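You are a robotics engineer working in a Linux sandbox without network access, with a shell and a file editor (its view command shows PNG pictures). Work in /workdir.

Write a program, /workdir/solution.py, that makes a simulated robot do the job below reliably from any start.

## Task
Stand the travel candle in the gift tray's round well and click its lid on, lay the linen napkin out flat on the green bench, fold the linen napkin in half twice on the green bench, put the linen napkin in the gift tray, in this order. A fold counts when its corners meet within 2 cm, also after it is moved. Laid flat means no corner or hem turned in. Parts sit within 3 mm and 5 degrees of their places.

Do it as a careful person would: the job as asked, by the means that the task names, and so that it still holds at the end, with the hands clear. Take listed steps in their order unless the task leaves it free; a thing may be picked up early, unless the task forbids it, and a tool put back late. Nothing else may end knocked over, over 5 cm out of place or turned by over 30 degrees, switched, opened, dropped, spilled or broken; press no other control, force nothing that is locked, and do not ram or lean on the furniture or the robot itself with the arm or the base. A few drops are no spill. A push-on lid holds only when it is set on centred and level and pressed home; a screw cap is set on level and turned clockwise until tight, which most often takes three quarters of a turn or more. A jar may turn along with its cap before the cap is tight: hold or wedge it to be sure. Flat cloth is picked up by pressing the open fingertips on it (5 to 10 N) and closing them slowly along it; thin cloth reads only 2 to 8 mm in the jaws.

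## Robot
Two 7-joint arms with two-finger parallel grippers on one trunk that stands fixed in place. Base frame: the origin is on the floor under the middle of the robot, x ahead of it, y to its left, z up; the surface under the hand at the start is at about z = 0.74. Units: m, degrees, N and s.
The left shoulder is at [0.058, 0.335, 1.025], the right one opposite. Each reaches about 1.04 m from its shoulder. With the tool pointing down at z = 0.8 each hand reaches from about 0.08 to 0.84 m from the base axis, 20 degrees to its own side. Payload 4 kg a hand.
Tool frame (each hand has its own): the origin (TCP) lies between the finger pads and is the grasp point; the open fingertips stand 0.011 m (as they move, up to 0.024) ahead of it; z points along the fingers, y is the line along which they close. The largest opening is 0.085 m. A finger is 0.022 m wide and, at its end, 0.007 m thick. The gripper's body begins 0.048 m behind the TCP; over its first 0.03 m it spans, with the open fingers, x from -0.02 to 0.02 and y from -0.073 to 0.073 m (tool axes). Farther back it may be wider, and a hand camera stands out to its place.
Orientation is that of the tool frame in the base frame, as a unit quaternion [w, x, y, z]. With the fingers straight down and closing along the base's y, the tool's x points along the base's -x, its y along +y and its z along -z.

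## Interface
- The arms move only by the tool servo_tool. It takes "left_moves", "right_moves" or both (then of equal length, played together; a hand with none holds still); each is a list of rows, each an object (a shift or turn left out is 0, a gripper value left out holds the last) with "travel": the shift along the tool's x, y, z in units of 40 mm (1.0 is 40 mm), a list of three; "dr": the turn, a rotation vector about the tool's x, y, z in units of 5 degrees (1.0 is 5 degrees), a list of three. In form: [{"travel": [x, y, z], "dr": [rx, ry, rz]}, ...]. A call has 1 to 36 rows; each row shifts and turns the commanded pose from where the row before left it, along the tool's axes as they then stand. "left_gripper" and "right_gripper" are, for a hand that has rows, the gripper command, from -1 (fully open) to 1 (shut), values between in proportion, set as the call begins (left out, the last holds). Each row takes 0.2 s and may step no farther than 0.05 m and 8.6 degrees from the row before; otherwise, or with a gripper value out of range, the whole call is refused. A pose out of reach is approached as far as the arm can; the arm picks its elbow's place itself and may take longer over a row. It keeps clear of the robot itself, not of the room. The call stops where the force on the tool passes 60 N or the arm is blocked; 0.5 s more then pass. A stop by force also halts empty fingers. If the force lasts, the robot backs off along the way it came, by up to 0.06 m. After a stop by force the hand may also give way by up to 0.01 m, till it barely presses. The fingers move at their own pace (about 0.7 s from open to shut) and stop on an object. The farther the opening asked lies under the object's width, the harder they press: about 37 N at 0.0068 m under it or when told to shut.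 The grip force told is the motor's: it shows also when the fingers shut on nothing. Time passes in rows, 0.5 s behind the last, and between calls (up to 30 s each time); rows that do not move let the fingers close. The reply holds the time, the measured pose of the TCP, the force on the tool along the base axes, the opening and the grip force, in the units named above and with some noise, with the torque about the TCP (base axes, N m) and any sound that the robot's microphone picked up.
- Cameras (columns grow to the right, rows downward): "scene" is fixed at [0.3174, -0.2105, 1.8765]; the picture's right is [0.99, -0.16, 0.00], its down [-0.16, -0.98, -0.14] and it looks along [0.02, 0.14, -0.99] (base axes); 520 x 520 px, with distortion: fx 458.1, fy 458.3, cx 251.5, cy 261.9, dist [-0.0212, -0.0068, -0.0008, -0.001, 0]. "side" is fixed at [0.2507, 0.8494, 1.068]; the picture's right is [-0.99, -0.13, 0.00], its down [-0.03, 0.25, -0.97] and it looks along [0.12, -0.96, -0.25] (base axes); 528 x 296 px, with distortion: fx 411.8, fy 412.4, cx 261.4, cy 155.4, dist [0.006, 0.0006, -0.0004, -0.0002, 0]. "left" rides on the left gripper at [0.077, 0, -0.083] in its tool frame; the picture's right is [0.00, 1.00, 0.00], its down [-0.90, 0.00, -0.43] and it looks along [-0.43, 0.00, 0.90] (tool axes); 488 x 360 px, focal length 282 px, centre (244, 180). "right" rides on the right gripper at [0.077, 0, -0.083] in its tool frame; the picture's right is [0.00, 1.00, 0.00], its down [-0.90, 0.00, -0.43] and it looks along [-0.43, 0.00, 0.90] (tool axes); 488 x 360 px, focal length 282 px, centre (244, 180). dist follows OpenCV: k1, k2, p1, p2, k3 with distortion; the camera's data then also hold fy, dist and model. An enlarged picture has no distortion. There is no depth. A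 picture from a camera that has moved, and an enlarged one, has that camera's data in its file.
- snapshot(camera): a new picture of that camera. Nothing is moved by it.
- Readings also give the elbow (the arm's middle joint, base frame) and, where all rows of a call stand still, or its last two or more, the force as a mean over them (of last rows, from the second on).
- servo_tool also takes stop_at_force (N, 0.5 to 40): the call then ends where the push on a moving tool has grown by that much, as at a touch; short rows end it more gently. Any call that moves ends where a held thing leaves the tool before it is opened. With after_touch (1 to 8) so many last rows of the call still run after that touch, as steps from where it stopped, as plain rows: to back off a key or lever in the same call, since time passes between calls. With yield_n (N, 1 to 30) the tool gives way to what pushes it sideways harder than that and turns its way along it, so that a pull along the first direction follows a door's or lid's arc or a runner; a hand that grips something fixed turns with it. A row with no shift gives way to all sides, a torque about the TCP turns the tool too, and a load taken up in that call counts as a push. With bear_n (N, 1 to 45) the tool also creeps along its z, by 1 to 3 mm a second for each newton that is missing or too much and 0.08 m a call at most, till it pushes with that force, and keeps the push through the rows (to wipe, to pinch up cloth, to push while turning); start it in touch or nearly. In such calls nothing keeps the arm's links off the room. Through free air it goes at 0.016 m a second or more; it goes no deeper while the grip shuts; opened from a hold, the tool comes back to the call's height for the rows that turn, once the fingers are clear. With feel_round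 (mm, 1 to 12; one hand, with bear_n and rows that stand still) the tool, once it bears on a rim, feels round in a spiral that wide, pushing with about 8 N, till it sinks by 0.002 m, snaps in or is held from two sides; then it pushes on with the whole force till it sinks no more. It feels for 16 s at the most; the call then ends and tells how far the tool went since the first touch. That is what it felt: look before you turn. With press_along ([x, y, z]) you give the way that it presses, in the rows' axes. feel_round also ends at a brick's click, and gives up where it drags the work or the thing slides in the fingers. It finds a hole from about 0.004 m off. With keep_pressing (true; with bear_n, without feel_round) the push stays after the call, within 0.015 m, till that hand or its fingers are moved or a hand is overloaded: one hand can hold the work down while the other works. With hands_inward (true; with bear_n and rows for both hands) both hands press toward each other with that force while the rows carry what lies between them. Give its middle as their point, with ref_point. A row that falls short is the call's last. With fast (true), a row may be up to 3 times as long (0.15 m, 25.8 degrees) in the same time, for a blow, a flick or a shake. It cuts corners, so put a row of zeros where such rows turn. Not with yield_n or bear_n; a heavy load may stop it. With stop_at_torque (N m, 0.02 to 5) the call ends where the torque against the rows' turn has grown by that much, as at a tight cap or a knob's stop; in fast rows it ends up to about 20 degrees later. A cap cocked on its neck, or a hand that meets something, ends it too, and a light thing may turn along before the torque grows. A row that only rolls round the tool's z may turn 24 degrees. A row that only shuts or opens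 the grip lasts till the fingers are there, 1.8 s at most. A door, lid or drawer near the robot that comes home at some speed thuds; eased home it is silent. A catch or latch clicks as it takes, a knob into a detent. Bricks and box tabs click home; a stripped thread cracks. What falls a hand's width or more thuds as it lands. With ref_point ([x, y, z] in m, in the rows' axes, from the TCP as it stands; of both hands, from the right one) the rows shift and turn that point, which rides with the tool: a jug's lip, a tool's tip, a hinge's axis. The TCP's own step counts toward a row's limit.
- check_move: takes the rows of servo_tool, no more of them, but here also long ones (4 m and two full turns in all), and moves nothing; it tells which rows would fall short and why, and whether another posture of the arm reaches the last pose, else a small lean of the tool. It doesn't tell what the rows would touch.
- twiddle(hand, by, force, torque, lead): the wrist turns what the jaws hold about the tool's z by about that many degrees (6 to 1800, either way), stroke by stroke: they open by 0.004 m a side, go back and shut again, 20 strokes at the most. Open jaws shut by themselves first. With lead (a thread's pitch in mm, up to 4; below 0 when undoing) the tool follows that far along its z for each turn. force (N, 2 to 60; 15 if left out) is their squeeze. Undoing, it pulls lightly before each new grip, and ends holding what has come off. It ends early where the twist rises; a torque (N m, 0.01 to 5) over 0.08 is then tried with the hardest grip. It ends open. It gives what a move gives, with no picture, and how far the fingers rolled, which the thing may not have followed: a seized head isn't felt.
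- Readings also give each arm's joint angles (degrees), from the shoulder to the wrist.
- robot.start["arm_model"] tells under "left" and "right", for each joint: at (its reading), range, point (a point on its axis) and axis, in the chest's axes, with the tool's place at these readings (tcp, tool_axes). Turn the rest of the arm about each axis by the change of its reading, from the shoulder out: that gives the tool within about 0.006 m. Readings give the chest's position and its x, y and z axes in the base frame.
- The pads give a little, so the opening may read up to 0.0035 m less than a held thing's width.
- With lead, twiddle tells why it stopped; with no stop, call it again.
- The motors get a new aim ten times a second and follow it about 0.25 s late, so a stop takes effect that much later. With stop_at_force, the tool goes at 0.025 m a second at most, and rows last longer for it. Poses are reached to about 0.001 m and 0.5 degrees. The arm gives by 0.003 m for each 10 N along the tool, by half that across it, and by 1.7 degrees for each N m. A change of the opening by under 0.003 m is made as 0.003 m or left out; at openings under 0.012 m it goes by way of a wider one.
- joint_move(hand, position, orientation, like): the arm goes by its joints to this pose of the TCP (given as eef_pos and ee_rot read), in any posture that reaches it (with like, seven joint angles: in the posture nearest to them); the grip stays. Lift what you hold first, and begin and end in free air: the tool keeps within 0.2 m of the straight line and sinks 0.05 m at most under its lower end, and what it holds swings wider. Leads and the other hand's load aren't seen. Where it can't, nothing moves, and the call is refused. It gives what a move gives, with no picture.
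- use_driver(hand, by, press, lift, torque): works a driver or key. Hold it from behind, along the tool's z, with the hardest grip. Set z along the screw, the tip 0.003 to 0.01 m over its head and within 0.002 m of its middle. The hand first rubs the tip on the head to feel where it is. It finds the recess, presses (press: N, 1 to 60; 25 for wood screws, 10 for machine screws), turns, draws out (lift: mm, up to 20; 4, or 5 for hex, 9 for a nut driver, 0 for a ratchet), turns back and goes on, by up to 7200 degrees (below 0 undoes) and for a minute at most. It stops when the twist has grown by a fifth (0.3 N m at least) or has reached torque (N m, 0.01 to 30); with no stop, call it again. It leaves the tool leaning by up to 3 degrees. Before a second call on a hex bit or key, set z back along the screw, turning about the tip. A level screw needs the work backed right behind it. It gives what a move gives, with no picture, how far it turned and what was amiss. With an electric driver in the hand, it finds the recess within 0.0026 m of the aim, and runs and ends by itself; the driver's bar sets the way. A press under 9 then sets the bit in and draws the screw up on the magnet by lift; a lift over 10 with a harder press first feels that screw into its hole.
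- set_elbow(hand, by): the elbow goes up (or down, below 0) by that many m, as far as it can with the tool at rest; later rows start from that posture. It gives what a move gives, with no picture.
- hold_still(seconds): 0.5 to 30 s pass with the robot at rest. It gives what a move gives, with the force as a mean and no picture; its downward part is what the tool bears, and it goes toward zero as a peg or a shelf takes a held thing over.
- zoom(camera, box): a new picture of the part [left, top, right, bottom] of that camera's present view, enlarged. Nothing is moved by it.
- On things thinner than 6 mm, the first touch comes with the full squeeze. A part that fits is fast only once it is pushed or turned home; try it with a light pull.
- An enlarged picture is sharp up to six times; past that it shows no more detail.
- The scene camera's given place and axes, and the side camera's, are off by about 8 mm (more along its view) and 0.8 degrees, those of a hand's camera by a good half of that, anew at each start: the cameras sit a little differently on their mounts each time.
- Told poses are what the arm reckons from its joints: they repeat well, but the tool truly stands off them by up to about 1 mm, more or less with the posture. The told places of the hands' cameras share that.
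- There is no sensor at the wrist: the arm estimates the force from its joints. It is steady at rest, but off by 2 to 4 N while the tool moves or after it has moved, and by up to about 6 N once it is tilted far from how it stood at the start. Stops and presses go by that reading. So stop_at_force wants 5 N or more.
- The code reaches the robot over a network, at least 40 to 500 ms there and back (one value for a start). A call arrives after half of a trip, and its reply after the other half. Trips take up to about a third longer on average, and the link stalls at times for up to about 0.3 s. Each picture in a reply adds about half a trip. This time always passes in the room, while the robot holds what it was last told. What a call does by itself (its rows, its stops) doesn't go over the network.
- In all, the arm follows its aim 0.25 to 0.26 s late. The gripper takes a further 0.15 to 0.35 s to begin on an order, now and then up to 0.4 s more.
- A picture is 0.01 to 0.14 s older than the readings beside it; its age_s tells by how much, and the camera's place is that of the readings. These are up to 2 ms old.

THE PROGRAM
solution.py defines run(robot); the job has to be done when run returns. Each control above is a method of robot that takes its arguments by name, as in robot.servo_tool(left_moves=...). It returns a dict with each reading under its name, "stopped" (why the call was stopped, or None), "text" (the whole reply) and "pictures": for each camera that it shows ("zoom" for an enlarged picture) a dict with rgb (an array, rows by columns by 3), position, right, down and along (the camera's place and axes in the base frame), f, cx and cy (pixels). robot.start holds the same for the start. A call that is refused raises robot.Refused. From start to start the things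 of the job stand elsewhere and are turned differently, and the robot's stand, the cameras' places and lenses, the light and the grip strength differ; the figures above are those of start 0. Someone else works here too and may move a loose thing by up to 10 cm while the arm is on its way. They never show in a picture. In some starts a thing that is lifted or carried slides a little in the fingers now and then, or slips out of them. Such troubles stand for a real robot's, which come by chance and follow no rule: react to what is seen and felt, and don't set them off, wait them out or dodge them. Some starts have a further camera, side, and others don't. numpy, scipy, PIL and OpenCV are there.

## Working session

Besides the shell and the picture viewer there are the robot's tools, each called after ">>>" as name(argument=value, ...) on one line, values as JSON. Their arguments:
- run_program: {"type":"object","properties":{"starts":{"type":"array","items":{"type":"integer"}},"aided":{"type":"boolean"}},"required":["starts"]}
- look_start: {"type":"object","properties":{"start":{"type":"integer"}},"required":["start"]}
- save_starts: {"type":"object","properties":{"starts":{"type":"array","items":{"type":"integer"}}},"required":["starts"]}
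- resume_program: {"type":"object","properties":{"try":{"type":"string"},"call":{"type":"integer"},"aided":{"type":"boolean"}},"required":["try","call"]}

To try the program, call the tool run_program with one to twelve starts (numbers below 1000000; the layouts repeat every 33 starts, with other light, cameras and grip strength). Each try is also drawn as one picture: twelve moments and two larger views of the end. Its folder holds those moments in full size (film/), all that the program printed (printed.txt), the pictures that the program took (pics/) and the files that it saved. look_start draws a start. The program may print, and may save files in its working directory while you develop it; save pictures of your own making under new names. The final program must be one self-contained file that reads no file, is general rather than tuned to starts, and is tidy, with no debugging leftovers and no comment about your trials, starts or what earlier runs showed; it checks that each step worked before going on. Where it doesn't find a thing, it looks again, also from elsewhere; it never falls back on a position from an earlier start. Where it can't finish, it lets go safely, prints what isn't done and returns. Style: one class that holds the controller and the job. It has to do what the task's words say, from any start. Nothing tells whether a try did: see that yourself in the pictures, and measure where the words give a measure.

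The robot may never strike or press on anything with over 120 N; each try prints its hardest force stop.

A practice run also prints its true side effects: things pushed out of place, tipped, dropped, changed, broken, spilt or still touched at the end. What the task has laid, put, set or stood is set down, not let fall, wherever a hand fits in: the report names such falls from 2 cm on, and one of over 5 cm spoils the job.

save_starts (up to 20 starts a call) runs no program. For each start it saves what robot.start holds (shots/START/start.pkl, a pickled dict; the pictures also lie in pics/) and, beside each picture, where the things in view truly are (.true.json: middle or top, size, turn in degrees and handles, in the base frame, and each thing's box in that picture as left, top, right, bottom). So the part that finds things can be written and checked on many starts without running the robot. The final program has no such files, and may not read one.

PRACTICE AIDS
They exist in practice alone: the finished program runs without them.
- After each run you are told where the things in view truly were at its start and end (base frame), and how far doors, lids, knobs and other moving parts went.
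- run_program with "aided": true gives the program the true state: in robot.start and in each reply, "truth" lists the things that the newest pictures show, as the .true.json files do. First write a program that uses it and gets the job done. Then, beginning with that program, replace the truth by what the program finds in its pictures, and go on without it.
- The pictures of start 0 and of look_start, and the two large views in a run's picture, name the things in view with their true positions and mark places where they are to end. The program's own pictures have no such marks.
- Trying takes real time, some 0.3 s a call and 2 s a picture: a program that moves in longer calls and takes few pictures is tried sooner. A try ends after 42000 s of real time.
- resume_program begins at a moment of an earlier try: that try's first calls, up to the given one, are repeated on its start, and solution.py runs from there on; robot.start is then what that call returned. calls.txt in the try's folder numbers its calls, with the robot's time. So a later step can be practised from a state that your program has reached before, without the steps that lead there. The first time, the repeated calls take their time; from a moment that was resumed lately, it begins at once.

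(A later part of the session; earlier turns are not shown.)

```bash
cd /workdir; ls runs/005_start1; sed 's/ nap \[\[.*top [0-9.]*//' runs/005_start1/log.txt | cut -c1-330
```

```text
calls.pkl
calls.txt
film
film.png
log.txt
pics
printed.txt
solution.py
#1 servo_tool {'left_moves': 4, 'right_moves': 4} real 6 t=2.2 | l [0.3301, 0.2204, 1.0997] F[0.5, -0.1, -2.0] w0.0852 g0.0 | r [0.3309, -0.2201, 1.1] F[1.3, -0.1, -0.6] w0.0852 g0.0
#2 snapshot {'camera': 'left'} real 2 dle [0.522, 0.379, 0.76] tilt 0 lid [0.527, 0.218, 0.746] tilt 0
#3 snapshot {'camera': 'right'} real 1 dle [0.522, 0.379, 0.76] tilt 0 lid [0.527, 0.218, 0.746] tilt 0
#4 servo_tool {'left_moves': 3, 'right_moves': 3, 'fast': True} real 5 t=4.4 | l [0.5485, 0.249, 1.0019] F[1.4, 0.8, -3.1] w0.0852 g0.1 | r [0.5485, -0.2006, 1.0021] F[0.9, 1.1, -0.9] w0.0852 g0.1
#5 snapshot {'camera': 'left'} real 1 dle [0.522, 0.379, 0.76] tilt 0 lid [0.527, 0.218, 0.746] tilt 0
#6 snapshot {'camera': 'right'} real 1 dle [0.522, 0.379, 0.76] tilt 0 lid [0.527, 0.218, 0.746] tilt 0
#7 servo_tool {'left_moves': 2, 'right_moves': 2, 'fast': True} real 4 t=6.4 | l [0.5513, 0.2506, 0.8987] F[-0.7, -0.8, -0.2] w0.0852 g0.1 | r [0.55, -0.1996, 0.8983] F[-0.2, 0.5, -0.1] w0.0852 g0.1
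#8 snapshot {'camera': 'left'} real 1 dle [0.522, 0.379, 0.76] tilt 0 lid [0.527, 0.218, 0.746] tilt 0
#9 snapshot {'camera': 'right'} real 1 dle [0.522, 0.379, 0.76] tilt 0 lid [0.527, 0.218, 0.746] tilt 0
#10 servo_tool {'left_moves': 4, 'right_moves': 4, 'fast': True} real 6 t=8.7 | l [0.5502, 0.2497, 0.9198] F[0.2, -0.3, -1.4] w0.0852 g0.0 | r [0.5502, -0.1997, 0.9207] F[0.7, 0.5, -0.8] w0.0852 g0.1
#11 snapshot {'camera': 'left'} real 1 dle [0.522, 0.379, 0.76] tilt 0 lid [0.527, 0.218, 0.746] tilt 0
#12 snapshot {'camera': 'right'} real 1 dle [0.522, 0.379, 0.76] tilt 0 lid [0.527, 0.218, 0.746] tilt 0
#13 servo_tool {'left_moves': 4, 'right_moves': 4, 'fast': True} real 5 t=10.9 | l [0.5493, 0.2502, 0.9205] F[0.0, -1.5, -0.5] w0.0852 g0.0 | r [0.5497, -0.2008, 0.9188] F[1.1, 0.1, 1.1] w0.0852 g0.1
#14 snapshot {'camera': 'left'} real 1 dle [0.522, 0.379, 0.76] tilt 0 lid [0.527, 0.218, 0.746] tilt 0
#15 snapshot {'camera': 'right'} real 1 dle [0.522, 0.379, 0.76] tilt 0 lid [0.527, 0.218, 0.746] tilt 0
#16 servo_tool {'left_moves': 4, 'right_moves': 4, 'fast': True} real 5 t=13.3 | l [0.5092, 0.4553, 0.86] F[-0.3, -3.0, -1.5] w0.0852 g0.1 | r [0.5249, -0.4106, 0.8606] F[0.6, 1.9, -0.1] w0.0852 g0.1
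#17 snapshot {'camera': 'left'} real 1 dle [0.522, 0.379, 0.76] tilt 0 lid [0.527, 0.218, 0.746] tilt 0
#18 snapshot {'camera': 'right'} real 1 dle [0.522, 0.379, 0.76] tilt 0 lid [0.527, 0.218, 0.746] tilt 0
#19 servo_tool {'left_moves': 11, 'right_moves': 11} real 7 t=17.1 | l [0.6025, 0.2312, 0.859] F[0.4, 0.8, -1.1] w0.0852 g0.0 | r [0.6139, -0.3484, 0.8602] F[-0.1, -0.1, 0.1] w0.0852 g0.1
#20 snapshot {'camera': 'left'} real 1 dle [0.522, 0.379, 0.76] tilt 0 lid [0.527, 0.218, 0.746] tilt 0
#21 snapshot {'camera': 'right'} real 1 dle [0.522, 0.379, 0.76] tilt 0 lid [0.527, 0.218, 0.746] tilt 0
#22 servo_tool {'right_moves': 6} real 5 t=19.3 | r [0.3494, -0.3356, 0.9489] F[0.2, -0.1, -0.1] w0.0852 g0.0
#23 snapshot {'camera': 'left'} real 1 dle [0.522, 0.379, 0.76] tilt 0 lid [0.527, 0.218, 0.746] tilt 0
#24 servo_tool {'left_moves': 4, 'left_gripper': -0.765} real 4 t=20.8 | l [0.5972, 0.3932, 0.8601] F[-1.8, -2.6, 0.6] w0.0751 g0.1
#25 snapshot {'camera': 'left'} real 1 dle [0.522, 0.379, 0.76] tilt 0 lid [0.527, 0.218, 0.746] tilt 0
#26 servo_tool {'left_moves': 2} real 3 t=21.9 | l [0.5216, 0.3787, 0.8292] F[-0.2, -0.9, -1.4] w0.0751 g0.0
#27 snapshot {'camera': 'left'} real 1 dle [0.522, 0.379, 0.76] tilt 0 lid [0.527, 0.218, 0.746] tilt 0
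#28 servo_tool {'left_moves': 2} real 2 t=23.0 | l [0.5225, 0.3784, 0.7827] F[0.5, 0.3, 0.3] w0.0751 g0.0
#29 snapshot {'camera': 'left'} real 1 dle [0.522, 0.379, 0.76] tilt 0 lid [0.527, 0.218, 0.746] tilt 0
#30 servo_tool {'left_moves': 4, 'left_gripper': 0.035} real 6 t=25.4 | l [0.5224, 0.3789, 0.7831] F[-0.3, 0.5, 0.5] w0.0488 g24.8
#31 snapshot {'camera': 'left'} real 1 dle [0.522, 0.379, 0.76] tilt 0 lid [0.527, 0.218, 0.746] tilt 0
#32 servo_tool {'left_moves': 3} real 3 t=26.7 | l [0.5228, 0.3784, 0.8802] F[-1.1, -0.2, -2.1] w0.0488 g24.3
#33 snapshot {'camera': 'left'} real 1 dle [0.523, 0.379, 0.857] tilt 0 lid [0.527, 0.218, 0.746] tilt 0
#34 servo_tool {'left_moves': 10} real 8 t=29.1 | l [0.5553, 0.052, 0.8805] F[0.3, 0.4, -2.4] w0.0488 g24.4 || left hand out of reach, approached as far as the arm can: row 7 (row 7: joint 1 at its end (1 is at the shoulder); short by 0.005 m and 0.0 degrees)
#35 snapshot {'camera': 'left'} real 1 dle [0.555, 0.052, 0.858] tilt 0 lid [0.527, 0.218, 0.746] tilt 0
#36 servo_tool {'left_moves': 4} real 3 t=30.0 | l [0.556, 0.0519, 0.8803] F[-0.9, 0.5, -1.9] w0.0488 g24.6 || left hand out of reach, approached as far as the arm can: row 1 (row 1: joint 1 at its end (1 is at the shoulder); short by 0.042 m and 0.0 degrees)
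#37 servo_tool {'left_moves': 36, 'stop_at_force': 6} real 4 t=31.0 | l [0.5573, 0.0514, 0.8786] F[-1.8, -1.9, -0.8] w0.0488 g24.5 || left hand out of reach, approached as far as the arm can: row 2 (row 2: joint 1 at its end (1 is at the shoulder); short by 0.005 m and 1.0 degrees)
#38 servo_tool {'left_moves': 24, 'stop_at_force': 6} real 4 t=32.0 | l [0.5591, 0.0504, 0.8775] F[-0.9, -0.6, -0.4] w0.0488 g24.3 || left hand out of reach, approached as far as the arm can: row 2 (row 2: joint 1 at its end (1 is at the shoulder); short by 0.005 m and 1.0 degrees)
#39 servo_tool {'left_moves': 3, 'left_gripper': -0.765} real 4 t=33.6 | l [0.5591, 0.0504, 0.8776] F[-0.9, -0.6, 0.1] w0.0748 g0.0
#40 servo_tool {'left_moves': 4} real 2 t=34.4 | l [0.5591, 0.0504, 0.8775] F[-1.0, -0.7, 0.1] w0.0748 g0.0 || left hand out of reach, approached as far as the arm can: row 1 (row 1: joint 1 at its end (1 is at the shoulder); short by 0.036 m and 0.0 degrees)
#41 snapshot {'camera': 'left'} real 1 dle [0.562, 0.065, 0.76] tilt 0 lid [0.527, 0.218, 0.746] tilt 0
#42 servo_tool {'left_moves': 8} real 5 t=36.7 | l [0.35, 0.3501, 0.9504] F[-1.4, -0.6, -1.1] w0.0748 g0.2
#43 servo_tool {'right_moves': 11} real 9 t=40.4 | r [0.6366, 0.0511, 0.8994] F[1.1, -0.2, 0.3] w0.0852 g0.0
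#44 snapshot {'camera': 'right'} real 1 dle [0.562, 0.065, 0.76] tilt 0 lid [0.527, 0.218, 0.746] tilt 0
#45 servo_tool {'right_moves': 1, 'right_gripper': -0.765} real 3 t=41.8 | r [0.6379, 0.0522, 0.8599] F[-0.5, 0.1, 0.1] w0.0751 g0.0
#46 snapshot {'camera': 'right'} real 1 dle [0.562, 0.065, 0.76] tilt 0 lid [0.527, 0.218, 0.746] tilt 0
#47 servo_tool {'right_moves': 2} real 5 t=43.8 | r [0.5629, 0.0648, 0.8303] F[-0.4, 0.6, -0.4] w0.0751 g0.2
#48 snapshot {'camera': 'right'} real 1 dle [0.487, 0.103, 0.76] tilt 0 lid [0.527, 0.218, 0.746] tilt 0
#49 servo_tool {'right_moves': 4} real 4 t=45.4 | r [0.4868, 0.1027, 0.7827] F[0.9, 1.0, 0.5] w0.0751 g0.0
#50 snapshot {'camera': 'right'} real 1 dle [0.487, 0.103, 0.76] tilt 0 lid [0.527, 0.218, 0.746] tilt 0
#51 servo_tool {'right_moves': 4, 'right_gripper': 0.035} real 9 t=48.3 | r [0.4867, 0.1028, 0.7831] F[1.6, 0.5, 1.0] w0.0488 g24.2
#52 snapshot {'camera': 'right'} real 2 dle [0.486, 0.103, 0.76] tilt 0 lid [0.527, 0.218, 0.746] tilt 0
#53 servo_tool {'right_moves': 3} real 4 t=49.6 | r [0.486, 0.1033, 0.8797] F[0.4, -0.2, -1.9] w0.0488 g24.9
#54 snapshot {'camera': 'right'} real 1 dle [0.486, 0.104, 0.857] tilt 0 lid [0.527, 0.218, 0.746] tilt 0
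#55 servo_tool {'right_moves': 10} real 8 t=52.3 | r [0.6147, -0.348, 0.8798] F[-0.4, 0.6, -0.4] w0.0488 g23.9
#56 snapshot {'camera': 'right'} real 1 dle [0.615, -0.349, 0.858] tilt 0 lid [0.527, 0.218, 0.746] tilt 0
#57 servo_tool {'right_moves': 2} real 3 t=53.4 | r [0.5378, -0.3352, 0.836] F[1.9, 0.6, -0.2] w0.0488 g24.3
#58 snapshot {'camera': 'right'} real 1 dle [0.537, -0.335, 0.813] tilt 0 lid [0.527, 0.218, 0.746] tilt 0
    held [-0.0008, 0.0002, -0.023]
#59 servo_tool {'right_moves': 1} real 3 t=54.3 | r [0.5392, -0.3345, 0.8122] F[0.8, 0.3, 0.3] w0.0488 g24.0
#60 snapshot {'camera': 'right'} real 1 dle [0.538, -0.335, 0.789] tilt 1 lid [0.527, 0.218, 0.746] tilt 0
#61 servo_tool {'right_moves': 8, 'stop_at_force': 6} real 8 t=56.6 | r [0.5382, -0.3348, 0.7911] F[0.7, 0.1, 0.8] w0.0488 g24.0 || stopped in row 8 (right hand): the force on the tool changed by as much as was asked; the commanded pose now lies on the row's line, as far along as the tool got
#62 snapshot {'camera': 'right'} real 1 dle [0.538, -0.335, 0.768] tilt 0 lid [0.527, 0.218, 0.746] tilt 0
#63 servo_tool {'right_moves': 3, 'right_gripper': -0.765} real 5 t=58.3 | r [0.539, -0.3349, 0.791] F[0.7, -0.2, 0.6] w0.0748 g0.0
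#64 servo_tool {'right_moves': 4} real 4 t=59.7 | r [0.6133, -0.3485, 0.8602] F[-0.5, 0.6, 0.0] w0.0748 g0.0
#65 snapshot {'camera': 'right'} real 2 dle [0.539, -0.335, 0.768] tilt 0 lid [0.527, 0.218, 0.746] tilt 0
#66 servo_tool {'right_moves': 6} real 5 t=61.7 | r [0.3493, -0.3354, 0.9482] F[0.3, -0.3, 0.0] w0.0748 g0.0
#67 snapshot {'camera': 'left'} real 1 dle [0.539, -0.335, 0.768] tilt 0 lid [0.527, 0.218, 0.746] tilt 0
#68 servo_tool {'left_moves': 7, 'left_gripper': -0.765} real 5 t=63.8 | l [0.6023, 0.2311, 0.8601] F[-1.3, -0.7, -0.2] w0.0748 g0.1
#69 snapshot {'camera': 'left'} real 1 dle [0.539, -0.335, 0.768] tilt 0 lid [0.527, 0.218, 0.746] tilt 0
#70 servo_tool {'left_moves': 2} real 3 t=65.2 | l [0.5273, 0.2182, 0.8294] F[1.6, -1.0, -2.0] w0.0748 g0.0
#71 snapshot {'camera': 'left'} real 1 dle [0.539, -0.335, 0.768] tilt 0 lid [0.527, 0.218, 0.746] tilt 0
#72 servo_tool {'left_moves': 3} real 3 t=66.5 | l [0.5274, 0.2172, 0.761] F[-1.0, 0.4, -0.2] w0.0748 g0.0
#73 snapshot {'camera': 'left'} real 1 dle [0.539, -0.335, 0.768] tilt 0 lid [0.527, 0.218, 0.746] tilt 0
#74 servo_tool {'left_moves': 4, 'left_gripper': -0.082} real 7 t=68.6 | l [0.5274, 0.2173, 0.761] F[-1.4, 0.3, -0.2] w0.0544 g24.6
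#75 snapshot {'camera': 'left'} real 1 dle [0.539, -0.335, 0.768] tilt 0 lid [0.528, 0.217, 0.746] tilt 0
#76 servo_tool {'left_moves': 3} real 5 t=70.0 | l [0.5273, 0.2183, 0.8807] F[-1.4, -0.6, -0.3] w0.0544 g24.9
#77 snapshot {'camera': 'left'} real 1 dle [0.539, -0.335, 0.768] tilt 0 lid [0.528, 0.218, 0.866] tilt 1
#78 servo_tool {'left_moves': 7} real 8 t=72.3 | l [0.5502, 0.0515, 0.8804] F[-0.6, 0.9, -0.2] w0.0544 g24.8 || left hand out of reach, approached as far as the arm can: row 4 (row 4: joint 1 at its end (1 is at the shoulder); short by 0.011 m and 0.0 degrees)
#79 snapshot {'camera': 'left'} real 1 dle [0.539, -0.335, 0.768] tilt 0 lid [0.55, 0.051, 0.866] tilt 1
#80 servo_tool {'left_moves': 4} real 5 t=73.9 | l [0.5498, 0.0494, 0.8781] F[-0.9, 1.2, -1.1] w0.0544 g24.7 || left hand out of reach, approached as far as the arm can: row 1 (row 1: joint 1 at its end (1 is at the shoulder); short by 0.042 m and 0.0 degrees)
#81 servo_tool {'left_moves': 36, 'stop_at_force': 6} real 3 t=74.7 | l [0.5504, 0.0486, 0.8774] F[-1.4, -0.2, 0.0] w0.0544 g24.3 || left hand out of reach, approached as far as the arm can: row 1 (row 1: joint 1 at its end (1 is at the shoulder); short by 0.004 m and 0.0 degrees)
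#82 servo_tool {'left_moves': 28, 'stop_at_force': 6} real 4 t=75.7 | l [0.5506, 0.0471, 0.8756] F[0.0, 1.4, -0.8] w0.0544 g24.9 || left hand out of reach, approached as far as the arm can: row 2 (row 2: joint 1 at its end (1 is at the shoulder); short by 0.004 m and 0.0 degrees)
#83 servo_tool {'left_moves': 3, 'left_gripper': -0.765} real 4 t=77.3 | l [0.5506, 0.047, 0.8758] F[0.2, 1.3, -0.8] w0.0751 g0.0 || heard: thud
#84 servo_tool {'left_moves': 3} real 2 t=78.1 | l [0.5506, 0.047, 0.8758] F[0.2, 1.4, -0.8] w0.0751 g0.0 || left hand out of reach, approached as far as the arm can: row 1 (row 1: joint 1 at its end (1 is at the shoulder); short by 0.048 m and 0.0 degrees)
#85 snapshot {'camera': 'left'} real 1 dle [0.539, -0.335, 0.768] tilt 0 lid [0.551, 0.05, 0.746] tilt 0
#86 servo_tool {'left_moves': 8} real 6 t=80.4 | l [0.35, 0.3515, 0.9503] F[-0.4, -0.8, -0.7] w0.0751 g0.1
#87 servo_tool {'right_moves': 10} real 6 t=83.1 | r [0.6271, 0.0364, 0.9011] F[-1.4, -0.7, -0.4] w0.0748 g0.1
#88 snapshot {'camera': 'right'} real 1 dle [0.539, -0.335, 0.768] tilt 0 lid [0.551, 0.05, 0.746] tilt 0
#89 servo_tool {'right_moves': 1, 'right_gripper': -0.765} real 2 t=84.0 | r [0.6276, 0.0368, 0.863] F[-0.2, 0.1, 0.4] w0.0748 g0.6
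#90 snapshot {'camera': 'right'} real 1 dle [0.539, -0.335, 0.768] tilt 0 lid [0.551, 0.05, 0.746] tilt 0
#91 servo_tool {'right_moves': 2} real 3 t=85.1 | r [0.551, 0.049, 0.8277] F[1.2, 0.7, 0.1] w0.0748 g0.1
#92 snapshot {'camera': 'right'} real 1 dle [0.539, -0.335, 0.768] tilt 0 lid [0.551, 0.05, 0.746] tilt 0
#93 servo_tool {'right_moves': 3} real 3 t=86.4 | r [0.5502, 0.0513, 0.7608] F[0.5, 0.1, 1.1] w0.0748 g0.0
#94 snapshot {'camera': 'right'} real 1 dle [0.539, -0.335, 0.768] tilt 0 lid [0.551, 0.05, 0.746] tilt 0
#95 servo_tool {'right_moves': 4, 'right_gripper': -0.082} real 5 t=88.5 | r [0.5501, 0.0513, 0.7606] F[0.3, 0.5, 0.4] w0.0536 g21.7
#96 snapshot {'camera': 'right'} real 1 dle [0.539, -0.335, 0.768] tilt 0 lid [0.551, 0.051, 0.746] tilt 0
#97 servo_tool {'right_moves': 3} real 6 t=90.6 | r [0.5512, 0.0494, 0.8784] F[0.8, 0.1, 0.3] w0.0536 g22.1
#98 snapshot {'camera': 'right'} real 1 dle [0.539, -0.335, 0.768] tilt 0 lid [0.552, 0.049, 0.864] tilt 0
#99 servo_tool {'right_moves': 9} real 9 t=93.8 | r [0.6131, -0.3476, 0.8827] F[0.5, -0.5, 0.0] w0.0536 g21.8
#100 snapshot {'camera': 'right'} real 1 dle [0.539, -0.335, 0.768] tilt 0 lid [0.614, -0.348, 0.868] tilt 0
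#101 servo_tool {'right_moves': 2} real 3 t=94.9 | r [0.5389, -0.3351, 0.8357] F[0.3, 0.9, 2.0] w0.0536 g21.9
#102 snapshot {'camera': 'right'} real 1 dle [0.539, -0.335, 0.768] tilt 0 lid [0.54, -0.335, 0.821] tilt 0
    held [0.0011, 0.0001, -0.0147]
#103 servo_tool {'right_moves': 1} real 4 t=96.6 | r [0.5381, -0.3356, 0.8112] F[0.6, 0.5, 0.3] w0.0536 g21.7
#104 snapshot {'camera': 'right'} real 1 dle [0.539, -0.335, 0.768] tilt 0 lid [0.539, -0.336, 0.797] tilt 0
#105 servo_tool {'right_moves': 14, 'stop_at_force': 8} real 10 t=99.1 | r [0.5382, -0.3349, 0.7996] F[0.4, 0.2, 1.2] w0.0536 g22.5 || stopped in row 9 (right hand): the force on the tool changed by as much as was asked; the commanded pose now lies on the row's line, as far along as the tool got
#106 snapshot {'camera': 'right'} real 1 dle [0.539, -0.335, 0.768] tilt 0 lid [0.539, -0.335, 0.785] tilt 0
#107 servo_tool {'right_moves': 8, 'bear_n': 30} real 8 t=101.4 | r [0.5401, -0.335, 0.7843] F[-4.9, 0.5, 30.5] w0.0532 g21.8 || heard: snap
#108 snapshot {'camera': 'right'} real 1 dle [0.539, -0.335, 0.768] tilt 0 lid [0.539, -0.335, 0.784] tilt 0
#109 servo_tool {'right_moves': 3, 'right_gripper': -0.765} real 6 t=103.7 | r [0.5402, -0.3352, 0.7838] F[0.1, 0.0, 0.7] w0.0751 g0.1
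#110 servo_tool {'right_moves': 4} real 3 t=105.1 | r [0.6133, -0.3492, 0.8456] F[-0.6, 1.3, 0.9] w0.0751 g0.1
#111 snapshot {'camera': 'right'} real 1 dle [0.538, -0.335, 0.768] tilt 0 lid [0.538, -0.335, 0.784] tilt 0
#112 servo_tool {'right_moves': 2, 'right_gripper': 1.0} real 3 t=106.7 | r [0.5383, -0.3352, 0.8245] F[0.5, 1.7, 0.2] w0.0 g20.0
#113 servo_tool {'right_moves': 18, 'stop_at_force': 8} real 5 t=108.9 | r [0.5382, -0.3359, 0.8145] F[0.0, -0.1, 2.3] w0.0 g15.0 || stopped in row 8 (right hand): the force on the tool changed by as much as was asked; the commanded pose now lies on the row's line, as far along as the tool got
#114 servo_tool {'right_moves': 10, 'bear_n': 45} real 8 t=111.5 | r [0.5389, -0.3356, 0.8136] F[-11.2, -2.8, 45.5] w0.0 g15.5
#115 servo_tool {'right_moves': 3, 'right_gripper': -1.0} real 5 t=113.2 | r [0.6148, -0.3483, 0.8367] F[0.6, 0.0, 0.0] w0.0852 g0.2
#116 snapshot {'camera': 'right'} real 1 dle [0.539, -0.335, 0.768] tilt 0 lid [0.539, -0.335, 0.784] tilt 0
```

```bash
cd /workdir; cat > rl.py <<'EOF'
import pickle, cv2, numpy as np
def load(run):
    out=[]
    with open(f'runs/{run}/calls.pkl','rb') as f:
        while True:
            try: n,kw,r=pickle.load(f)
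            except EOFError: break
            for p in r.get('pictures',{}).values(): p['rgb']=cv2.imdecode(p['rgb'],1)
            out.append((n,kw,r))
    return out
def thing(r,name):
    for o in r.get('truth') or []:
        if o['name']==name: return o
EOF
python3 -c "
from rl import *
C=load('005_start1')
for i,(n,kw,r) in enumerate(C[:44]):
    if 'time_s' in r: print(i, r['left_eef_pos'], r['left_joint angles'], r['left_elbow'], r['right_joint angles'], r.get('left joints allow a turn about the tool\'s z of'))
"; for s in 21 45; do grep -h 'reach\|blocked\|Error\|thud' runs/005_start$s/log.txt | cut -c1-250 | head -5; echo; done; grep -c 'out of reach' runs/005*/log.txt; grep -h heard runs/005*/log.txt | cut -c1-150
```

```text
0 [0.473, 0.2675, 1.0102] [138.3, -49.1, 83.6, 94.7, 48.7, 91.8, 124.0] [0.301, 0.5311, 1.3049] [15.1, 21.5, -23.3, 78.2, 8.4, 82.0, 141.9] None
1 [0.3301, 0.2204, 1.0997] [128.2, -34.9, 62.7, 100.8, 30.7, 96.0, 113.1] [0.2129, 0.51, 1.3731] [0.7, -2.3, -20.0, 98.7, -0.8, 83.5, 159.4] [90.0, -330.0]
4 [0.5485, 0.249, 1.0019] [149.0, -51.1, 94.8, 80.4, 51.1, 92.4, 121.6] [0.3441, 0.4859, 1.2939] [4.5, 29.8, -17.2, 76.2, 8.8, 75.1, 148.4] [60.0, -330.0]
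7 [0.5513, 0.2506, 0.8987] [148.5, -58.7, 99.7, 90.2, 58.1, 81.5, 116.4] [0.371, 0.5051, 1.2491] [5.7, 35.9, -14.7, 86.0, 9.8, 59.7, 146.9] [70.0, -330.0]
10 [0.5502, 0.2497, 0.9198] [153.4, -44.6, 119.4, 88.6, 40.4, 71.0, 39.3] [0.3269, 0.447, 1.3279] [46.3, 41.6, 56.0, 86.5, -35.9, 70.9, 94.7] [160.0, -240.0]
13 [0.5493, 0.2502, 0.9205] [164.6, -35.4, 144.4, 88.8, 22.1, 62.7, -35.5] [0.2959, 0.3771, 1.37] [54.8, 58.6, 87.2, 87.0, -58.4, 88.9, 21.2] [250.0, -150.0]
16 [0.5092, 0.4553, 0.86] [121.3, -73.2, 85.0, 99.5, 72.4, 92.1, 38.2] [0.2778, 0.667, 1.1521] [2.8, 34.5, 19.3, 97.1, -13.8, 51.1, 102.6] [140.0, -270.0]
19 [0.6025, 0.2312, 0.859] [155.2, -78.0, 83.8, 80.6, 78.9, 98.2, 112.9] [0.4371, 0.4919, 1.119] [-6.4, 43.4, -7.8, 78.0, 6.2, 59.2, 166.9] [60.0, -320.0]
22 [0.6025, 0.2311, 0.859] [155.2, -78.0, 83.8, 80.5, 78.9, 98.2, 112.9] [0.4371, 0.4919, 1.119] [-18.1, 5.5, -18.0, 121.0, 2.0, 53.5, 169.0] None
24 [0.5972, 0.3932, 0.8601] [137.1, -79.0, 81.5, 83.3, 79.7, 99.4, 127.7] [0.3691, 0.6019, 1.1112] [-18.1, 5.5, -18.0, 120.9, 2.0, 53.7, 169.0] [40.0, -350.0]
26 [0.5216, 0.3787, 0.8292] [131.4, -81.2, 80.9, 102.6, 80.0, 96.7, 115.0] [0.3419, 0.634, 1.095] [-18.1, 5.6, -18.0, 120.9, 2.0, 53.7, 169.0] [60.0, -350.0]
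28 [0.5225, 0.3784, 0.7827] [131.6, -85.2, 85.2, 103.5, 84.2, 93.8, 114.3] [0.3461, 0.636, 1.0669] [-18.1, 5.5, -18.0, 120.9, 2.0, 53.7, 169.0] [60.0, -350.0]
30 [0.5224, 0.3789, 0.7831] [131.3, -85.3, 85.0, 103.5, 84.1, 93.7, 114.6] [0.345, 0.637, 1.0661] [-18.1, 5.5, -18.0, 120.9, 2.0, 53.7, 169.0] [60.0, -350.0]
32 [0.5228, 0.3784, 0.8802] [132.1, -76.5, 77.5, 98.6, 74.8, 100.3, 116.8] [0.3411, 0.6261, 1.129] [-18.1, 5.5, -18.0, 120.9, 2.0, 53.7, 168.9] [60.0, -350.0]
34 [0.5553, 0.052, 0.8805] [175.4, -69.6, 94.3, 75.4, 69.1, 91.1, 99.4] [0.4518, 0.3489, 1.1781] [-18.0, 5.5, -18.0, 120.9, 2.0, 53.7, 168.9] [70.0, -270.0]
36 [0.556, 0.0519, 0.8803] [175.5, -69.7, 94.2, 75.2, 69.2, 91.2, 99.6] [0.4518, 0.3492, 1.1771] [-18.1, 5.5, -18.0, 120.9, 2.0, 53.7, 169.0] [70.0, -270.0]
37 [0.5573, 0.0514, 0.8786] [175.2, -69.9, 94.1, 75.3, 69.2, 90.7, 99.3] [0.4529, 0.3508, 1.1751] [-18.1, 5.5, -18.0, 120.9, 2.0, 53.7, 169.0] [70.0, -270.0]
38 [0.5591, 0.0504, 0.8775] [175.3, -69.9, 94.3, 75.4, 69.6, 90.3, 98.6] [0.453, 0.3501, 1.1751] [-18.1, 5.5, -18.0, 120.9, 2.0, 53.7, 169.0] [70.0, -270.0]
39 [0.5591, 0.0504, 0.8776] [175.3, -69.9, 94.3, 75.4, 69.6, 90.3, 98.6] [0.453, 0.3501, 1.1751] [-18.1, 5.5, -18.0, 120.9, 2.0, 53.7, 169.0] [70.0, -270.0]
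40 [0.5591, 0.0504, 0.8775] [175.3, -69.9, 94.3, 75.4, 69.6, 90.3, 98.6] [0.453, 0.3501, 1.1751] [-18.1, 5.5, -18.0, 120.9, 2.0, 53.7, 169.0] [70.0, -270.0]
42 [0.35, 0.3501, 0.9504] [119.7, -62.2, 62.8, 122.3, 52.1, 95.3, 99.1] [0.2509, 0.6471, 1.2261] [-18.1, 5.5, -18.0, 120.9, 2.0, 53.7, 169.0] [90.0, -350.0]
43 [0.35, 0.3499, 0.9515] [119.9, -62.1, 63.0, 122.0, 52.0, 95.5, 99.2] [0.2519, 0.6451, 1.2269] [30.0, 64.4, -17.0, 26.8, 15.2, 89.7, 132.5] None
#52 servo_tool {'right_moves': 3} real 5 t=50.6 | r [0.4697, -0.195, 0.8798] F[-0.2, 0.0, -0.9] w0.0372 g0.0 || heard: thud / stopped in row 3 (right hand): the held thing left the tool; the commanded pose is now the measured one

#10 servo_tool {'left_moves': 4, 'right_moves': 4, 'fast': True} real 7 t=13.5 | l [0.4076, 0.2499, 0.9118] F[0.2, 0.7, -0.6] w0.0852 g0.0 | r [0.4086, -0.1997, 0.9152] F[0.7, 0.9, 0.0] w0.0852 g0.1 || left hand out of reach, approached as far as the
#13 servo_tool {'left_moves': 6, 'right_moves': 6, 'fast': True} real 5 t=16.3 | l [0.4068, 0.2511, 0.9119] F[0.4, 0.8, -0.4] w0.0852 g0.0 | r [0.4085, -0.1998, 0.9154] F[1.5, -0.5, 0.8] w0.0852 g0.0 || left hand out of reach, approached as far as th
#16 servo_tool {'left_moves': 3, 'right_moves': 3, 'fast': True} real 3 t=18.4 | l [0.3651, 0.2621, 0.8973] F[0.9, -0.1, -0.1] w0.0852 g0.1 | r [0.3633, -0.2857, 0.8968] F[2.9, 1.5, 0.3] w0.0852 g0.0 || left hand out of reach, approached as far as th
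#23 servo_tool {'right_moves': 13} real 7 t=28.0 | r [0.3511, -0.0526, 0.8832] F[1.8, 0.5, 1.4] w0.0852 g0.2 || right hand out of reach, approached as far as the arm can: row 8 (row 8: the arm would meet the other arm; short by 0.02 m and 0.0 degrees
#25 servo_tool {'right_moves': 6, 'right_gripper': -0.765} real 12 t=34.2 | r [0.3507, -0.0319, 0.8817] F[1.2, -0.8, 0.7] w0.0751 g0.0 || right hand out of reach, approached as far as the arm can: row 1 (row 1: the arm would meet the other arm; short

runs/005_start1/log.txt:10
runs/005_start10/log.txt:2
runs/005_start15/log.txt:0
runs/005_start17/log.txt:0
runs/005_start2/log.txt:0
runs/005_start20/log.txt:0
runs/005_start21/log.txt:0
runs/005_start26/log.txt:3
runs/005_start40/log.txt:12
runs/005_start45/log.txt:16
runs/005_start49/log.txt:0
runs/005_start63/log.txt:3
#83 servo_tool {'left_moves': 3, 'left_gripper': -0.765} real 4 t=77.3 | l [0.5506, 0.047, 0.8758] F[0.2, 1.3, -0.8] w0.0751 g0.0 || heard: thud
#107 servo_tool {'right_moves': 8, 'bear_n': 30} real 8 t=101.4 | r [0.5401, -0.335, 0.7843] F[-4.9, 0.5, 30.5] w0.0532 g21.8 || heard: snap
#86 servo_tool {'right_moves': 8, 'bear_n': 30} real 8 t=120.9 | r [0.4397, -0.5358, 0.7843] F[-3.0, 1.7, 27.9] w0.0532 g21.6 || heard: snap
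#74 servo_tool {'right_moves': 10, 'bear_n': 45} real 10 t=78.8 | r [0.3391, -0.5342, 0.8135] F[-7.1, 3.4, 44.9] w0.0 g11.0 || heard: snap
#112 servo_tool {'right_moves': 10, 'bear_n': 45} real 10 t=132.3 | r [0.4888, -0.3849, 0.8137] F[-10.4, 0.2, 45.4] w0.0 g28.3 || heard: snap
#93 servo_tool {'right_moves': 10, 'bear_n': 45} real 8 t=108.0 | r [0.2894, -0.4856, 0.8136] F[-3.3, 1.1, 45.9] w0.0 g19.6 || heard: snap
#86 servo_tool {'right_moves': 8, 'bear_n': 30} real 10 t=121.8 | r [0.3404, -0.4858, 0.7842] F[-0.9, 0.1, 26.5] w0.0533 g21.4 || heard: snap
#52 servo_tool {'right_moves': 3} real 5 t=50.6 | r [0.4697, -0.195, 0.8798] F[-0.2, 0.0, -0.9] w0.0372 g0.0 || heard: thud / stopped in row 3 (right 
#112 servo_tool {'right_moves': 10, 'bear_n': 45} real 8 t=121.7 | r [0.3892, -0.1849, 0.8134] F[-9.4, -4.6, 44.5] w0.0 g10.8 || heard: snap
#107 servo_tool {'right_moves': 8, 'bear_n': 30} real 10 t=145.2 | r [0.4904, -0.2851, 0.7903] F[-3.9, 1.2, 23.3] w0.053 g38.7 || heard: snap
#64 servo_tool {'left_moves': 3, 'left_gripper': -0.765} real 6 t=82.5 | l [0.3372, -0.029, 0.8694] F[-1.5, 0.8, 0.2] w0.0751 g0.0 || heard: thud
#88 servo_tool {'right_moves': 8, 'bear_n': 30} real 9 t=117.4 | r [0.2687, 0.2108, 0.7723] F[-1.2, -2.8, 16.4] w0.0529 g23.0 || heard: snap
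#86 servo_tool {'right_moves': 8, 'bear_n': 30} real 8 t=107.3 | r [0.4906, -0.4863, 0.7857] F[-2.8, -0.1, 23.1] w0.0532 g29.7 || heard: snap
#74 servo_tool {'right_moves': 10, 'bear_n': 45} real 10 t=111.1 | r [0.4386, -0.3353, 0.8132] F[-7.9, -2.7, 46.7] w0.0 g10.0 || heard: snap
```

```bash
cd /workdir; python3 -c "
import pickle
for s in range(33):
    d=pickle.load(open(f'shots/{s}/start.pkl','rb'))
    print(s,[round(a) for a in d['left_joint angles']],[round(a) for a in d['right_joint angles']],d['left_ee_rot'],d['right_ee_rot'])
"; python3 -c "
from rl import *
for run,ks in (('005_start45',(0,1,4,7,10,13)),('005_start2',(0,1,4,7,10,13,16,19)),('005_start21',(1,4,7,10,13,16,19))):
  C=load(run)
  for i in ks:
    r=C[i][2]; print(i, r['left_eef_pos'], r['left_joint angles'], r['right_eef_pos'], r['right_joint angles'], [l for l in r['text'].split('\n') if 'reach' in l])
"; sed 's/ nap \[\[.*top [0-9.]*//' runs/005_start21/log.txt | sed -n 44,56p | cut -c1-250
```

```text
0 [-18, 31, -51, 88, 24, 73, 144] [6, 19, -32, 78, 10, 85, 143] [-0.001, 0.001, 1.0, 0.0] [0.002, 0.001, 1.0, 0.001]
1 [138, -49, 84, 95, 49, 92, 124] [15, 22, -23, 78, 8, 82, 142] [0.0, 0.0, 1.0, 0.0] [0.0, 0.0, 1.0, 0.0]
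2 [-2, 13, -30, 88, 6, 82, 152] [-16, 31, -54, 82, 25, 79, 142] [0.0, 0.0, 1.0, 0.0] [0.0, -0.001, 1.0, 0.0]
3 [-36, 22, -61, 85, 20, 84, 155] [12, 21, -27, 78, 10, 83, 141] [-0.001, 0.001, 1.0, -0.001] [0.001, 0.001, 1.0, 0.0]
4 [-16, 22, -39, 86, 14, 76, 155] [0, 21, -40, 81, 14, 83, 139] [0.0, 0.0, 1.0, 0.0] [0.001, 0.0, 1.0, 0.001]
5 [-16, 22, -37, 91, 14, 71, 157] [14, 24, -28, 80, 11, 78, 138] [0.001, -0.001, 1.0, -0.002] [-0.001, 0.0, 1.0, 0.0]
6 [-46, 30, -82, 86, 30, 89, 146] [-6, 19, -44, 85, 13, 81, 142] [0.001, -0.001, 1.0, 0.0] [0.0, 0.0, 1.0, 0.0]
7 [-37, 26, -64, 92, 24, 77, 150] [36, 16, -8, 84, 2, 81, 136] [0.001, 0.0, 1.0, 0.0] [-0.001, 0.0, 1.0, 0.0]
8 [-37, 28, -69, 87, 26, 82, 147] [21, 22, -16, 79, 6, 80, 143] [0.0, 0.0, 1.0, 0.0] [0.0, 0.0, 1.0, 0.0]
9 [-34, 39, -67, 79, 36, 84, 148] [16, 22, -22, 75, 8, 85, 142] [0.001, 0.0, 1.0, 0.0] [0.0, 0.0, 1.0, -0.001]
10 [-3, 32, -42, 76, 21, 80, 142] [-45, 36, -86, 89, 35, 88, 139] [0.0, 0.0, 1.0, 0.0] [0.0, 0.0, 1.0, 0.001]
11 [3, 18, -31, 85, 9, 80, 145] [-4, 19, -41, 85, 13, 80, 142] [0.0, -0.001, 1.0, 0.001] [0.001, 0.0, 1.0, 0.001]
12 [24, 26, 53, 77, -21, 87, -153] [-1, 20, -40, 81, 13, 84, 141] [0.0, 0.0, 1.0, 0.0] [0.0, 0.0, 1.0, 0.0]
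13 [-4, 32, -42, 78, 21, 78, 143] [-25, 33, -62, 87, 29, 78, 140] [0.0, 0.0, 1.0, 0.0] [0.001, 0.0, 1.0, 0.0]
14 [-9, 26, -34, 89, 15, 70, 152] [-2, 19, -40, 81, 12, 84, 142] [0.0, 0.0, 1.0, 0.0] [0.0, 0.0, 1.0, 0.0]
15 [13, 20, -25, 76, 8, 86, 143] [-40, 31, -79, 84, 31, 90, 143] [0.0, -0.001, 1.0, 0.0] [0.0, 0.0, 1.0, 0.0]
16 [-4, 14, -34, 84, 8, 84, 150] [-19, 33, -58, 84, 28, 78, 140] [0.001, -0.001, 1.0, -0.002] [0.0, 0.0, 1.0, -0.001]
17 [-28, 21, -51, 83, 16, 84, 156] [-8, 32, -47, 76, 23, 82, 142] [0.0, 0.0, 1.0, 0.0] [0.0, -0.001, 1.0, 0.0]
18 [-27, 33, -47, 82, 24, 76, 158] [0, 20, -40, 80, 13, 84, 140] [0.0, -0.001, 1.0, -0.001] [0.0, -0.001, 1.0, 0.0]
19 [-8, 26, -36, 83, 15, 76, 151] [-14, 32, -50, 82, 24, 78, 142] [0.0, 0.0, 1.0, 0.0] [0.0, 0.0, 1.0, -0.001]
20 [0, 23, -43, 82, 16, 80, 137] [-36, 34, -77, 84, 33, 88, 140] [0.0, 0.0, 1.0, -0.001] [0.0, 0.0, 1.0, 0.0]
21 [-12, 32, -50, 79, 24, 80, 142] [-31, 32, -66, 90, 30, 77, 141] [0.0, 0.0, 1.0, 0.001] [0.0, 0.0, 1.0, 0.001]
22 [-46, 39, -94, 85, 40, 96, 135] [5, 19, -32, 78, 10, 86, 143] [0.001, -0.001, 1.0, -0.001] [0.0, 0.0, 1.0, 0.0]
23 [138, -46, 82, 90, 46, 95, 126] [10, 36, -31, 70, 18, 78, 141] [0.0, 0.0, 1.0, 0.001] [0.002, 0.0, 1.0, 0.0]
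24 [-39, 31, -71, 93, 29, 78, 144] [18, 23, -22, 71, 9, 88, 140] [0.0, 0.0, 1.0, -0.001] [0.002, 0.0, 1.0, 0.0]
25 [-9, 12, -38, 87, 8, 83, 151] [-9, 31, -46, 79, 22, 79, 143] [0.001, 0.0, 1.0, 0.0] [-0.001, -0.002, 1.0, 0.0]
26 [5, 14, 41, 84, -9, 85, -145] [51, 23, 4, 70, -2, 87, 133] [0.0, 0.0, 1.0, 0.0] [0.001, 0.0, 1.0, 0.0]
27 [-36, 31, -68, 92, 29, 78, 144] [5, 34, -35, 71, 19, 81, 142] [0.0, 0.0, 1.0, 0.0] [0.001, 0.0, 1.0, 0.001]
28 [-47, 26, -75, 87, 25, 86, 151] [-1, 20, -39, 86, 13, 78, 142] [0.0, -0.001, 1.0, 0.0] [0.001, 0.0, 1.0, 0.001]
29 [-10, 24, -34, 85, 14, 76, 154] [-25, 33, -65, 84, 30, 82, 140] [0.0, -0.001, 1.0, 0.0] [0.001, 0.0, 1.0, 0.0]
30 [-50, 25, -77, 86, 24, 88, 153] [-3, 19, -41, 85, 13, 81, 142] [0.0, -0.001, 1.0, 0.0] [0.001, 0.0, 1.0, 0.001]
31 [-11, 12, -38, 89, 7, 82, 152] [2, 21, -38, 81, 13, 83, 140] [0.0, 0.0, 1.0, 0.0] [0.0, 0.0, 1.0, 0.001]
32 [-23, 33, -44, 80, 24, 76, 158] [-15, 31, -51, 82, 24, 78, 143] [0.0, -0.001, 1.0, 0.0] [0.0, 0.0, 1.0, 0.0]
0 [0.5197, 0.373, 1.0309] [27.9, 27.2, 52.7, 83.4, -21.6, 79.9, -154.4] [0.5168, -0.1679, 1.036] [-6.6, 31.4, -45.3, 75.3, 21.9, 82.1, 142.7] []
1 [0.3307, 0.2204, 1.0998] [106.6, 24.2, 117.7, 100.8, -21.2, 91.0, -167.0] [0.3301, -0.2192, 1.1004] [-30.3, -2.5, -49.1, 98.1, -1.9, 83.6, 161.6] []
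4 [0.408, 0.2504, 1.0004] [74.3, 30.7, 92.4, 106.4, -31.8, 77.2, -163.8] [0.408, -0.2016, 1.0005] [-15.8, 16.8, -46.0, 101.2, 13.0, 67.6, 135.8] []
7 [0.4081, 0.2486, 0.8999] [67.0, 39.7, 83.7, 117.4, -44.6, 65.3, -152.5] [0.4075, -0.1996, 0.8999] [-10.9, 25.2, -41.8, 112.2, 21.2, 50.3, 128.2] []
10 [0.4076, 0.2499, 0.9118] [56.9, 81.7, 126.4, 116.1, -64.1, 117.5, -175.1] [0.4086, -0.1997, 0.9152] [28.4, 18.0, 10.2, 111.8, -3.9, 50.7, 86.2] ['left hand out of reach, approached as far as the arm can: row 3 (row 3: joint 6, 7 at its end (1 is at the shoulder); short by 0.003 m and 14.0 degrees)']
13 [0.4068, 0.2511, 0.9119] [56.8, 81.6, 126.4, 116.3, -63.9, 117.4, -175.3] [0.4085, -0.1998, 0.9154] [39.4, 18.6, 24.5, 112.2, -9.7, 51.3, 73.8] ['left hand out of reach, approached as far as the arm can: row 1 (row 1: joint 6, 7 at its end (1 is at the shoulder); short by 0.002 m and 21.0 degrees)']
0 [0.4199, 0.1867, 1.0815] [-2.0, 12.6, -29.8, 87.5, 6.3, 81.5, 151.9] [0.5043, -0.2027, 1.0193] [-16.2, 31.4, -53.5, 82.2, 25.3, 78.9, 142.0] []
1 [0.3296, 0.2205, 1.0996] [-7.8, -2.6, -27.7, 98.9, -1.3, 83.3, 160.2] [0.3292, -0.2192, 1.0995] [-44.3, -3.9, -60.8, 98.3, -3.3, 83.4, 163.9] []
4 [0.4078, 0.2496, 0.9998] [-8.2, 11.5, -25.1, 103.8, 5.2, 66.1, 151.6] [0.4075, -0.201, 1.0006] [-19.6, 18.5, -51.7, 100.9, 15.4, 68.5, 133.5] []
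7 [0.4079, 0.2502, 0.8997] [-5.6, 19.8, -23.5, 115.0, 10.8, 47.3, 145.5] [0.4086, -0.1998, 0.8994] [-13.4, 26.7, -46.0, 111.9, 24.4, 51.4, 124.6] []
10 [0.4083, 0.25, 0.9207] [47.9, 18.9, 45.7, 114.9, -17.5, 52.9, 87.0] [0.408, -0.2001, 0.9207] [38.0, 17.6, 22.5, 112.1, -8.4, 51.5, 69.0] []
13 [0.4082, 0.2498, 0.9193] [67.8, 35.2, 82.0, 115.3, -38.6, 64.9, 21.2] [0.4079, -0.1997, 0.9198] [74.4, 44.2, 89.9, 112.9, -46.7, 73.9, 21.7] []
16 [0.3397, 0.2862, 0.8604] [18.9, 14.8, 12.3, 131.8, -5.4, 33.8, 77.5] [0.2771, -0.5612, 0.8612] [-35.2, 18.3, 14.4, 126.0, -7.0, 36.5, 134.6] []
19 [0.431, 0.3121, 0.8604] [-6.0, 24.4, -11.3, 115.8, 7.0, 40.5, 160.6] [0.3644, -0.498, 0.86] [-58.8, 27.0, -39.8, 119.7, 26.1, 41.7, 172.3] []
1 [0.3293, 0.2202, 1.1] [-39.1, -3.3, -56.4, 98.2, -2.7, 83.5, 163.0] [0.3304, -0.22, 1.0993] [-67.5, 11.4, -101.4, 98.1, 11.3, 84.1, 144.7] []
4 [0.5508, 0.2497, 0.9988] [-17.0, 35.1, -46.4, 77.5, 25.1, 77.8, 140.9] [0.5499, -0.199, 0.9993] [-15.3, 41.4, -59.5, 74.6, 34.7, 83.2, 128.6] []
7 [0.5491, 0.2503, 0.9013] [-16.8, 41.1, -45.0, 87.8, 31.4, 64.5, 134.6] [0.5493, -0.2003, 0.9011] [-15.4, 46.5, -55.9, 85.7, 40.2, 69.0, 123.5] []
10 [0.5503, 0.2497, 0.9198] [24.3, 33.1, 24.8, 87.7, -15.4, 62.8, 84.3] [0.5504, -0.1992, 0.9193] [22.6, 33.3, 12.7, 85.3, -7.9, 62.3, 71.2] []
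13 [0.5509, 0.2496, 0.9206] [50.7, 59.7, 90.2, 89.1, -59.6, 90.2, 28.5] [0.5504, -0.2003, 0.9201] [54.0, 54.0, 80.3, 86.7, -53.1, 83.9, 18.0] []
16 [0.4701, 0.3353, 0.8593] [16.8, 28.9, 24.8, 109.6, -16.5, 45.4, 97.4] [0.4234, -0.5112, 0.8593] [-22.0, 27.2, 6.5, 109.8, -4.4, 43.4, 111.1] []
19 [0.4867, 0.0136, 0.8614] [36.7, 39.9, 0.3, 84.3, -0.1, 55.6, 133.7] [0.5144, -0.4482, 0.861] [-31.9, 36.7, -26.7, 96.6, 20.0, 51.6, 167.3] []
#44 servo_tool {'right_moves': 1, 'right_gripper': -0.765} real 4 t=43.9 | r [0.5438, -0.2094, 0.8603] F[0.9, -3.2, 2.0] w0.0753 g0.1
#45 snapshot {'camera': 'right'} real 1 dle [0.469, -0.195, 0.76] tilt 0 lid [0.41, 0.0, 0.746] tilt 0
#46 servo_tool {'right_moves': 2} real 3 t=45.2 | r [0.469, -0.1952, 0.8303] F[1.3, -0.9, 1.8] w0.0753 g0.1
#47 snapshot {'camera': 'right'} real 1 dle [0.469, -0.195, 0.76] tilt 0 lid [0.41, 0.0, 0.746] tilt 0
#48 servo_tool {'right_moves': 2} real 3 t=46.5 | r [0.4684, -0.1943, 0.7817] F[0.0, -2.1, 1.1] w0.0753 g0.1
#49 snapshot {'camera': 'right'} real 2 dle [0.469, -0.195, 0.76] tilt 0 lid [0.41, 0.0, 0.746] tilt 0
#50 servo_tool {'right_moves': 4, 'right_gripper': 0.035} real 6 t=48.8 | r [0.4686, -0.1946, 0.7821] F[0.2, -2.3, 1.2] w0.0483 g34.3
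#51 snapshot {'camera': 'right'} real 1 dle [0.469, -0.196, 0.76] tilt 0 lid [0.41, 0.0, 0.746] tilt 0
#52 servo_tool {'right_moves': 3} real 5 t=50.6 | r [0.4697, -0.195, 0.8798] F[-0.2, 0.0, -0.9] w0.0372 g0.0 || heard: thud / stopped in row 3 (right hand): the held thing left the tool; the commanded pose is now the measured one
#53 snapshot {'camera': 'right'} real 1 dle [0.474, -0.186, 0.76] tilt 0 lid [0.41, 0.0, 0.746] tilt 0
#54 servo_tool {'right_moves': 6} real 2 t=51.7 | r [0.4755, -0.2288, 0.8796] F[-1.8, -1.2, -0.4] w0.0411 g0.1 || stopped in row 1 (right hand): the held thing left the tool; the commanded pose is now the measured one
#55 snapshot {'camera': 'right'} real 2 dle [0.474, -0.186, 0.76] tilt 0 lid [0.41, 0.0, 0.746] tilt 0
#56 servo_tool {'right_moves': 5} real 5 t=54.3 | r [0.4387, -0.434, 0.8359] F[0.8, -1.6, 1.0] w0.0411 g0.1
```

```bash
cd /workdir; cat > t2.py <<'EOF'
from rl import *
def homog(p,z):
    M=np.array([p['right'],p['down'],p['along']]); K=np.array([[p['f'],0,p['cx']-.5],[0,p['f'],p['cy']-.5],[0,0,1]])
    return K@M@np.column_stack([[1,0,0],[0,1,0],np.array([0,0,z])-p['position']])
def ortho(p,z,c,half,res,img=None):
    n=int(2*half/res)
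    A=np.array([[0,-res,c[0]+half],[-res,0,c[1]+half],[0,0,1]])
    return cv2.warpPerspective(p['rgb'] if img is None else img,homog(p,z)@A,(n,n),flags=cv2.INTER_CUBIC|cv2.WARP_INVERSE_MAP)
rows=[]
for run,h,ks in (('005_start2','left',(2,5,8,11,14)),('005_start20','right',(3,6,9,12,15)),('005_start63','right',(3,6,9,12,15)),('005_start40','left',(2,5,8,11,14))):
    C=load(run); c=C[10][2][h+'_eef_pos']
    t=[]
    for k in ks:
        p=C[k][2]['pictures'][h]
        g=np.log(ortho(p,0.74,c,0.28,0.0015).astype(np.float32).mean(2)+5)
        t.append(np.clip(128+1800*(cv2.GaussianBlur(g,(0,0),1.5)-cv2.GaussianBlur(g,(0,0),8)),0,255))
    rows.append(np.hstack(t))
cv2.imwrite('v/m.png',np.vstack(rows))
EOF
python3 t2.py
```

```text
[ WARN:0@1.267] global loadsave.cpp:1063 imwrite_ Unsupported depth image for selected encoder is fallbacked to CV_8U.
```

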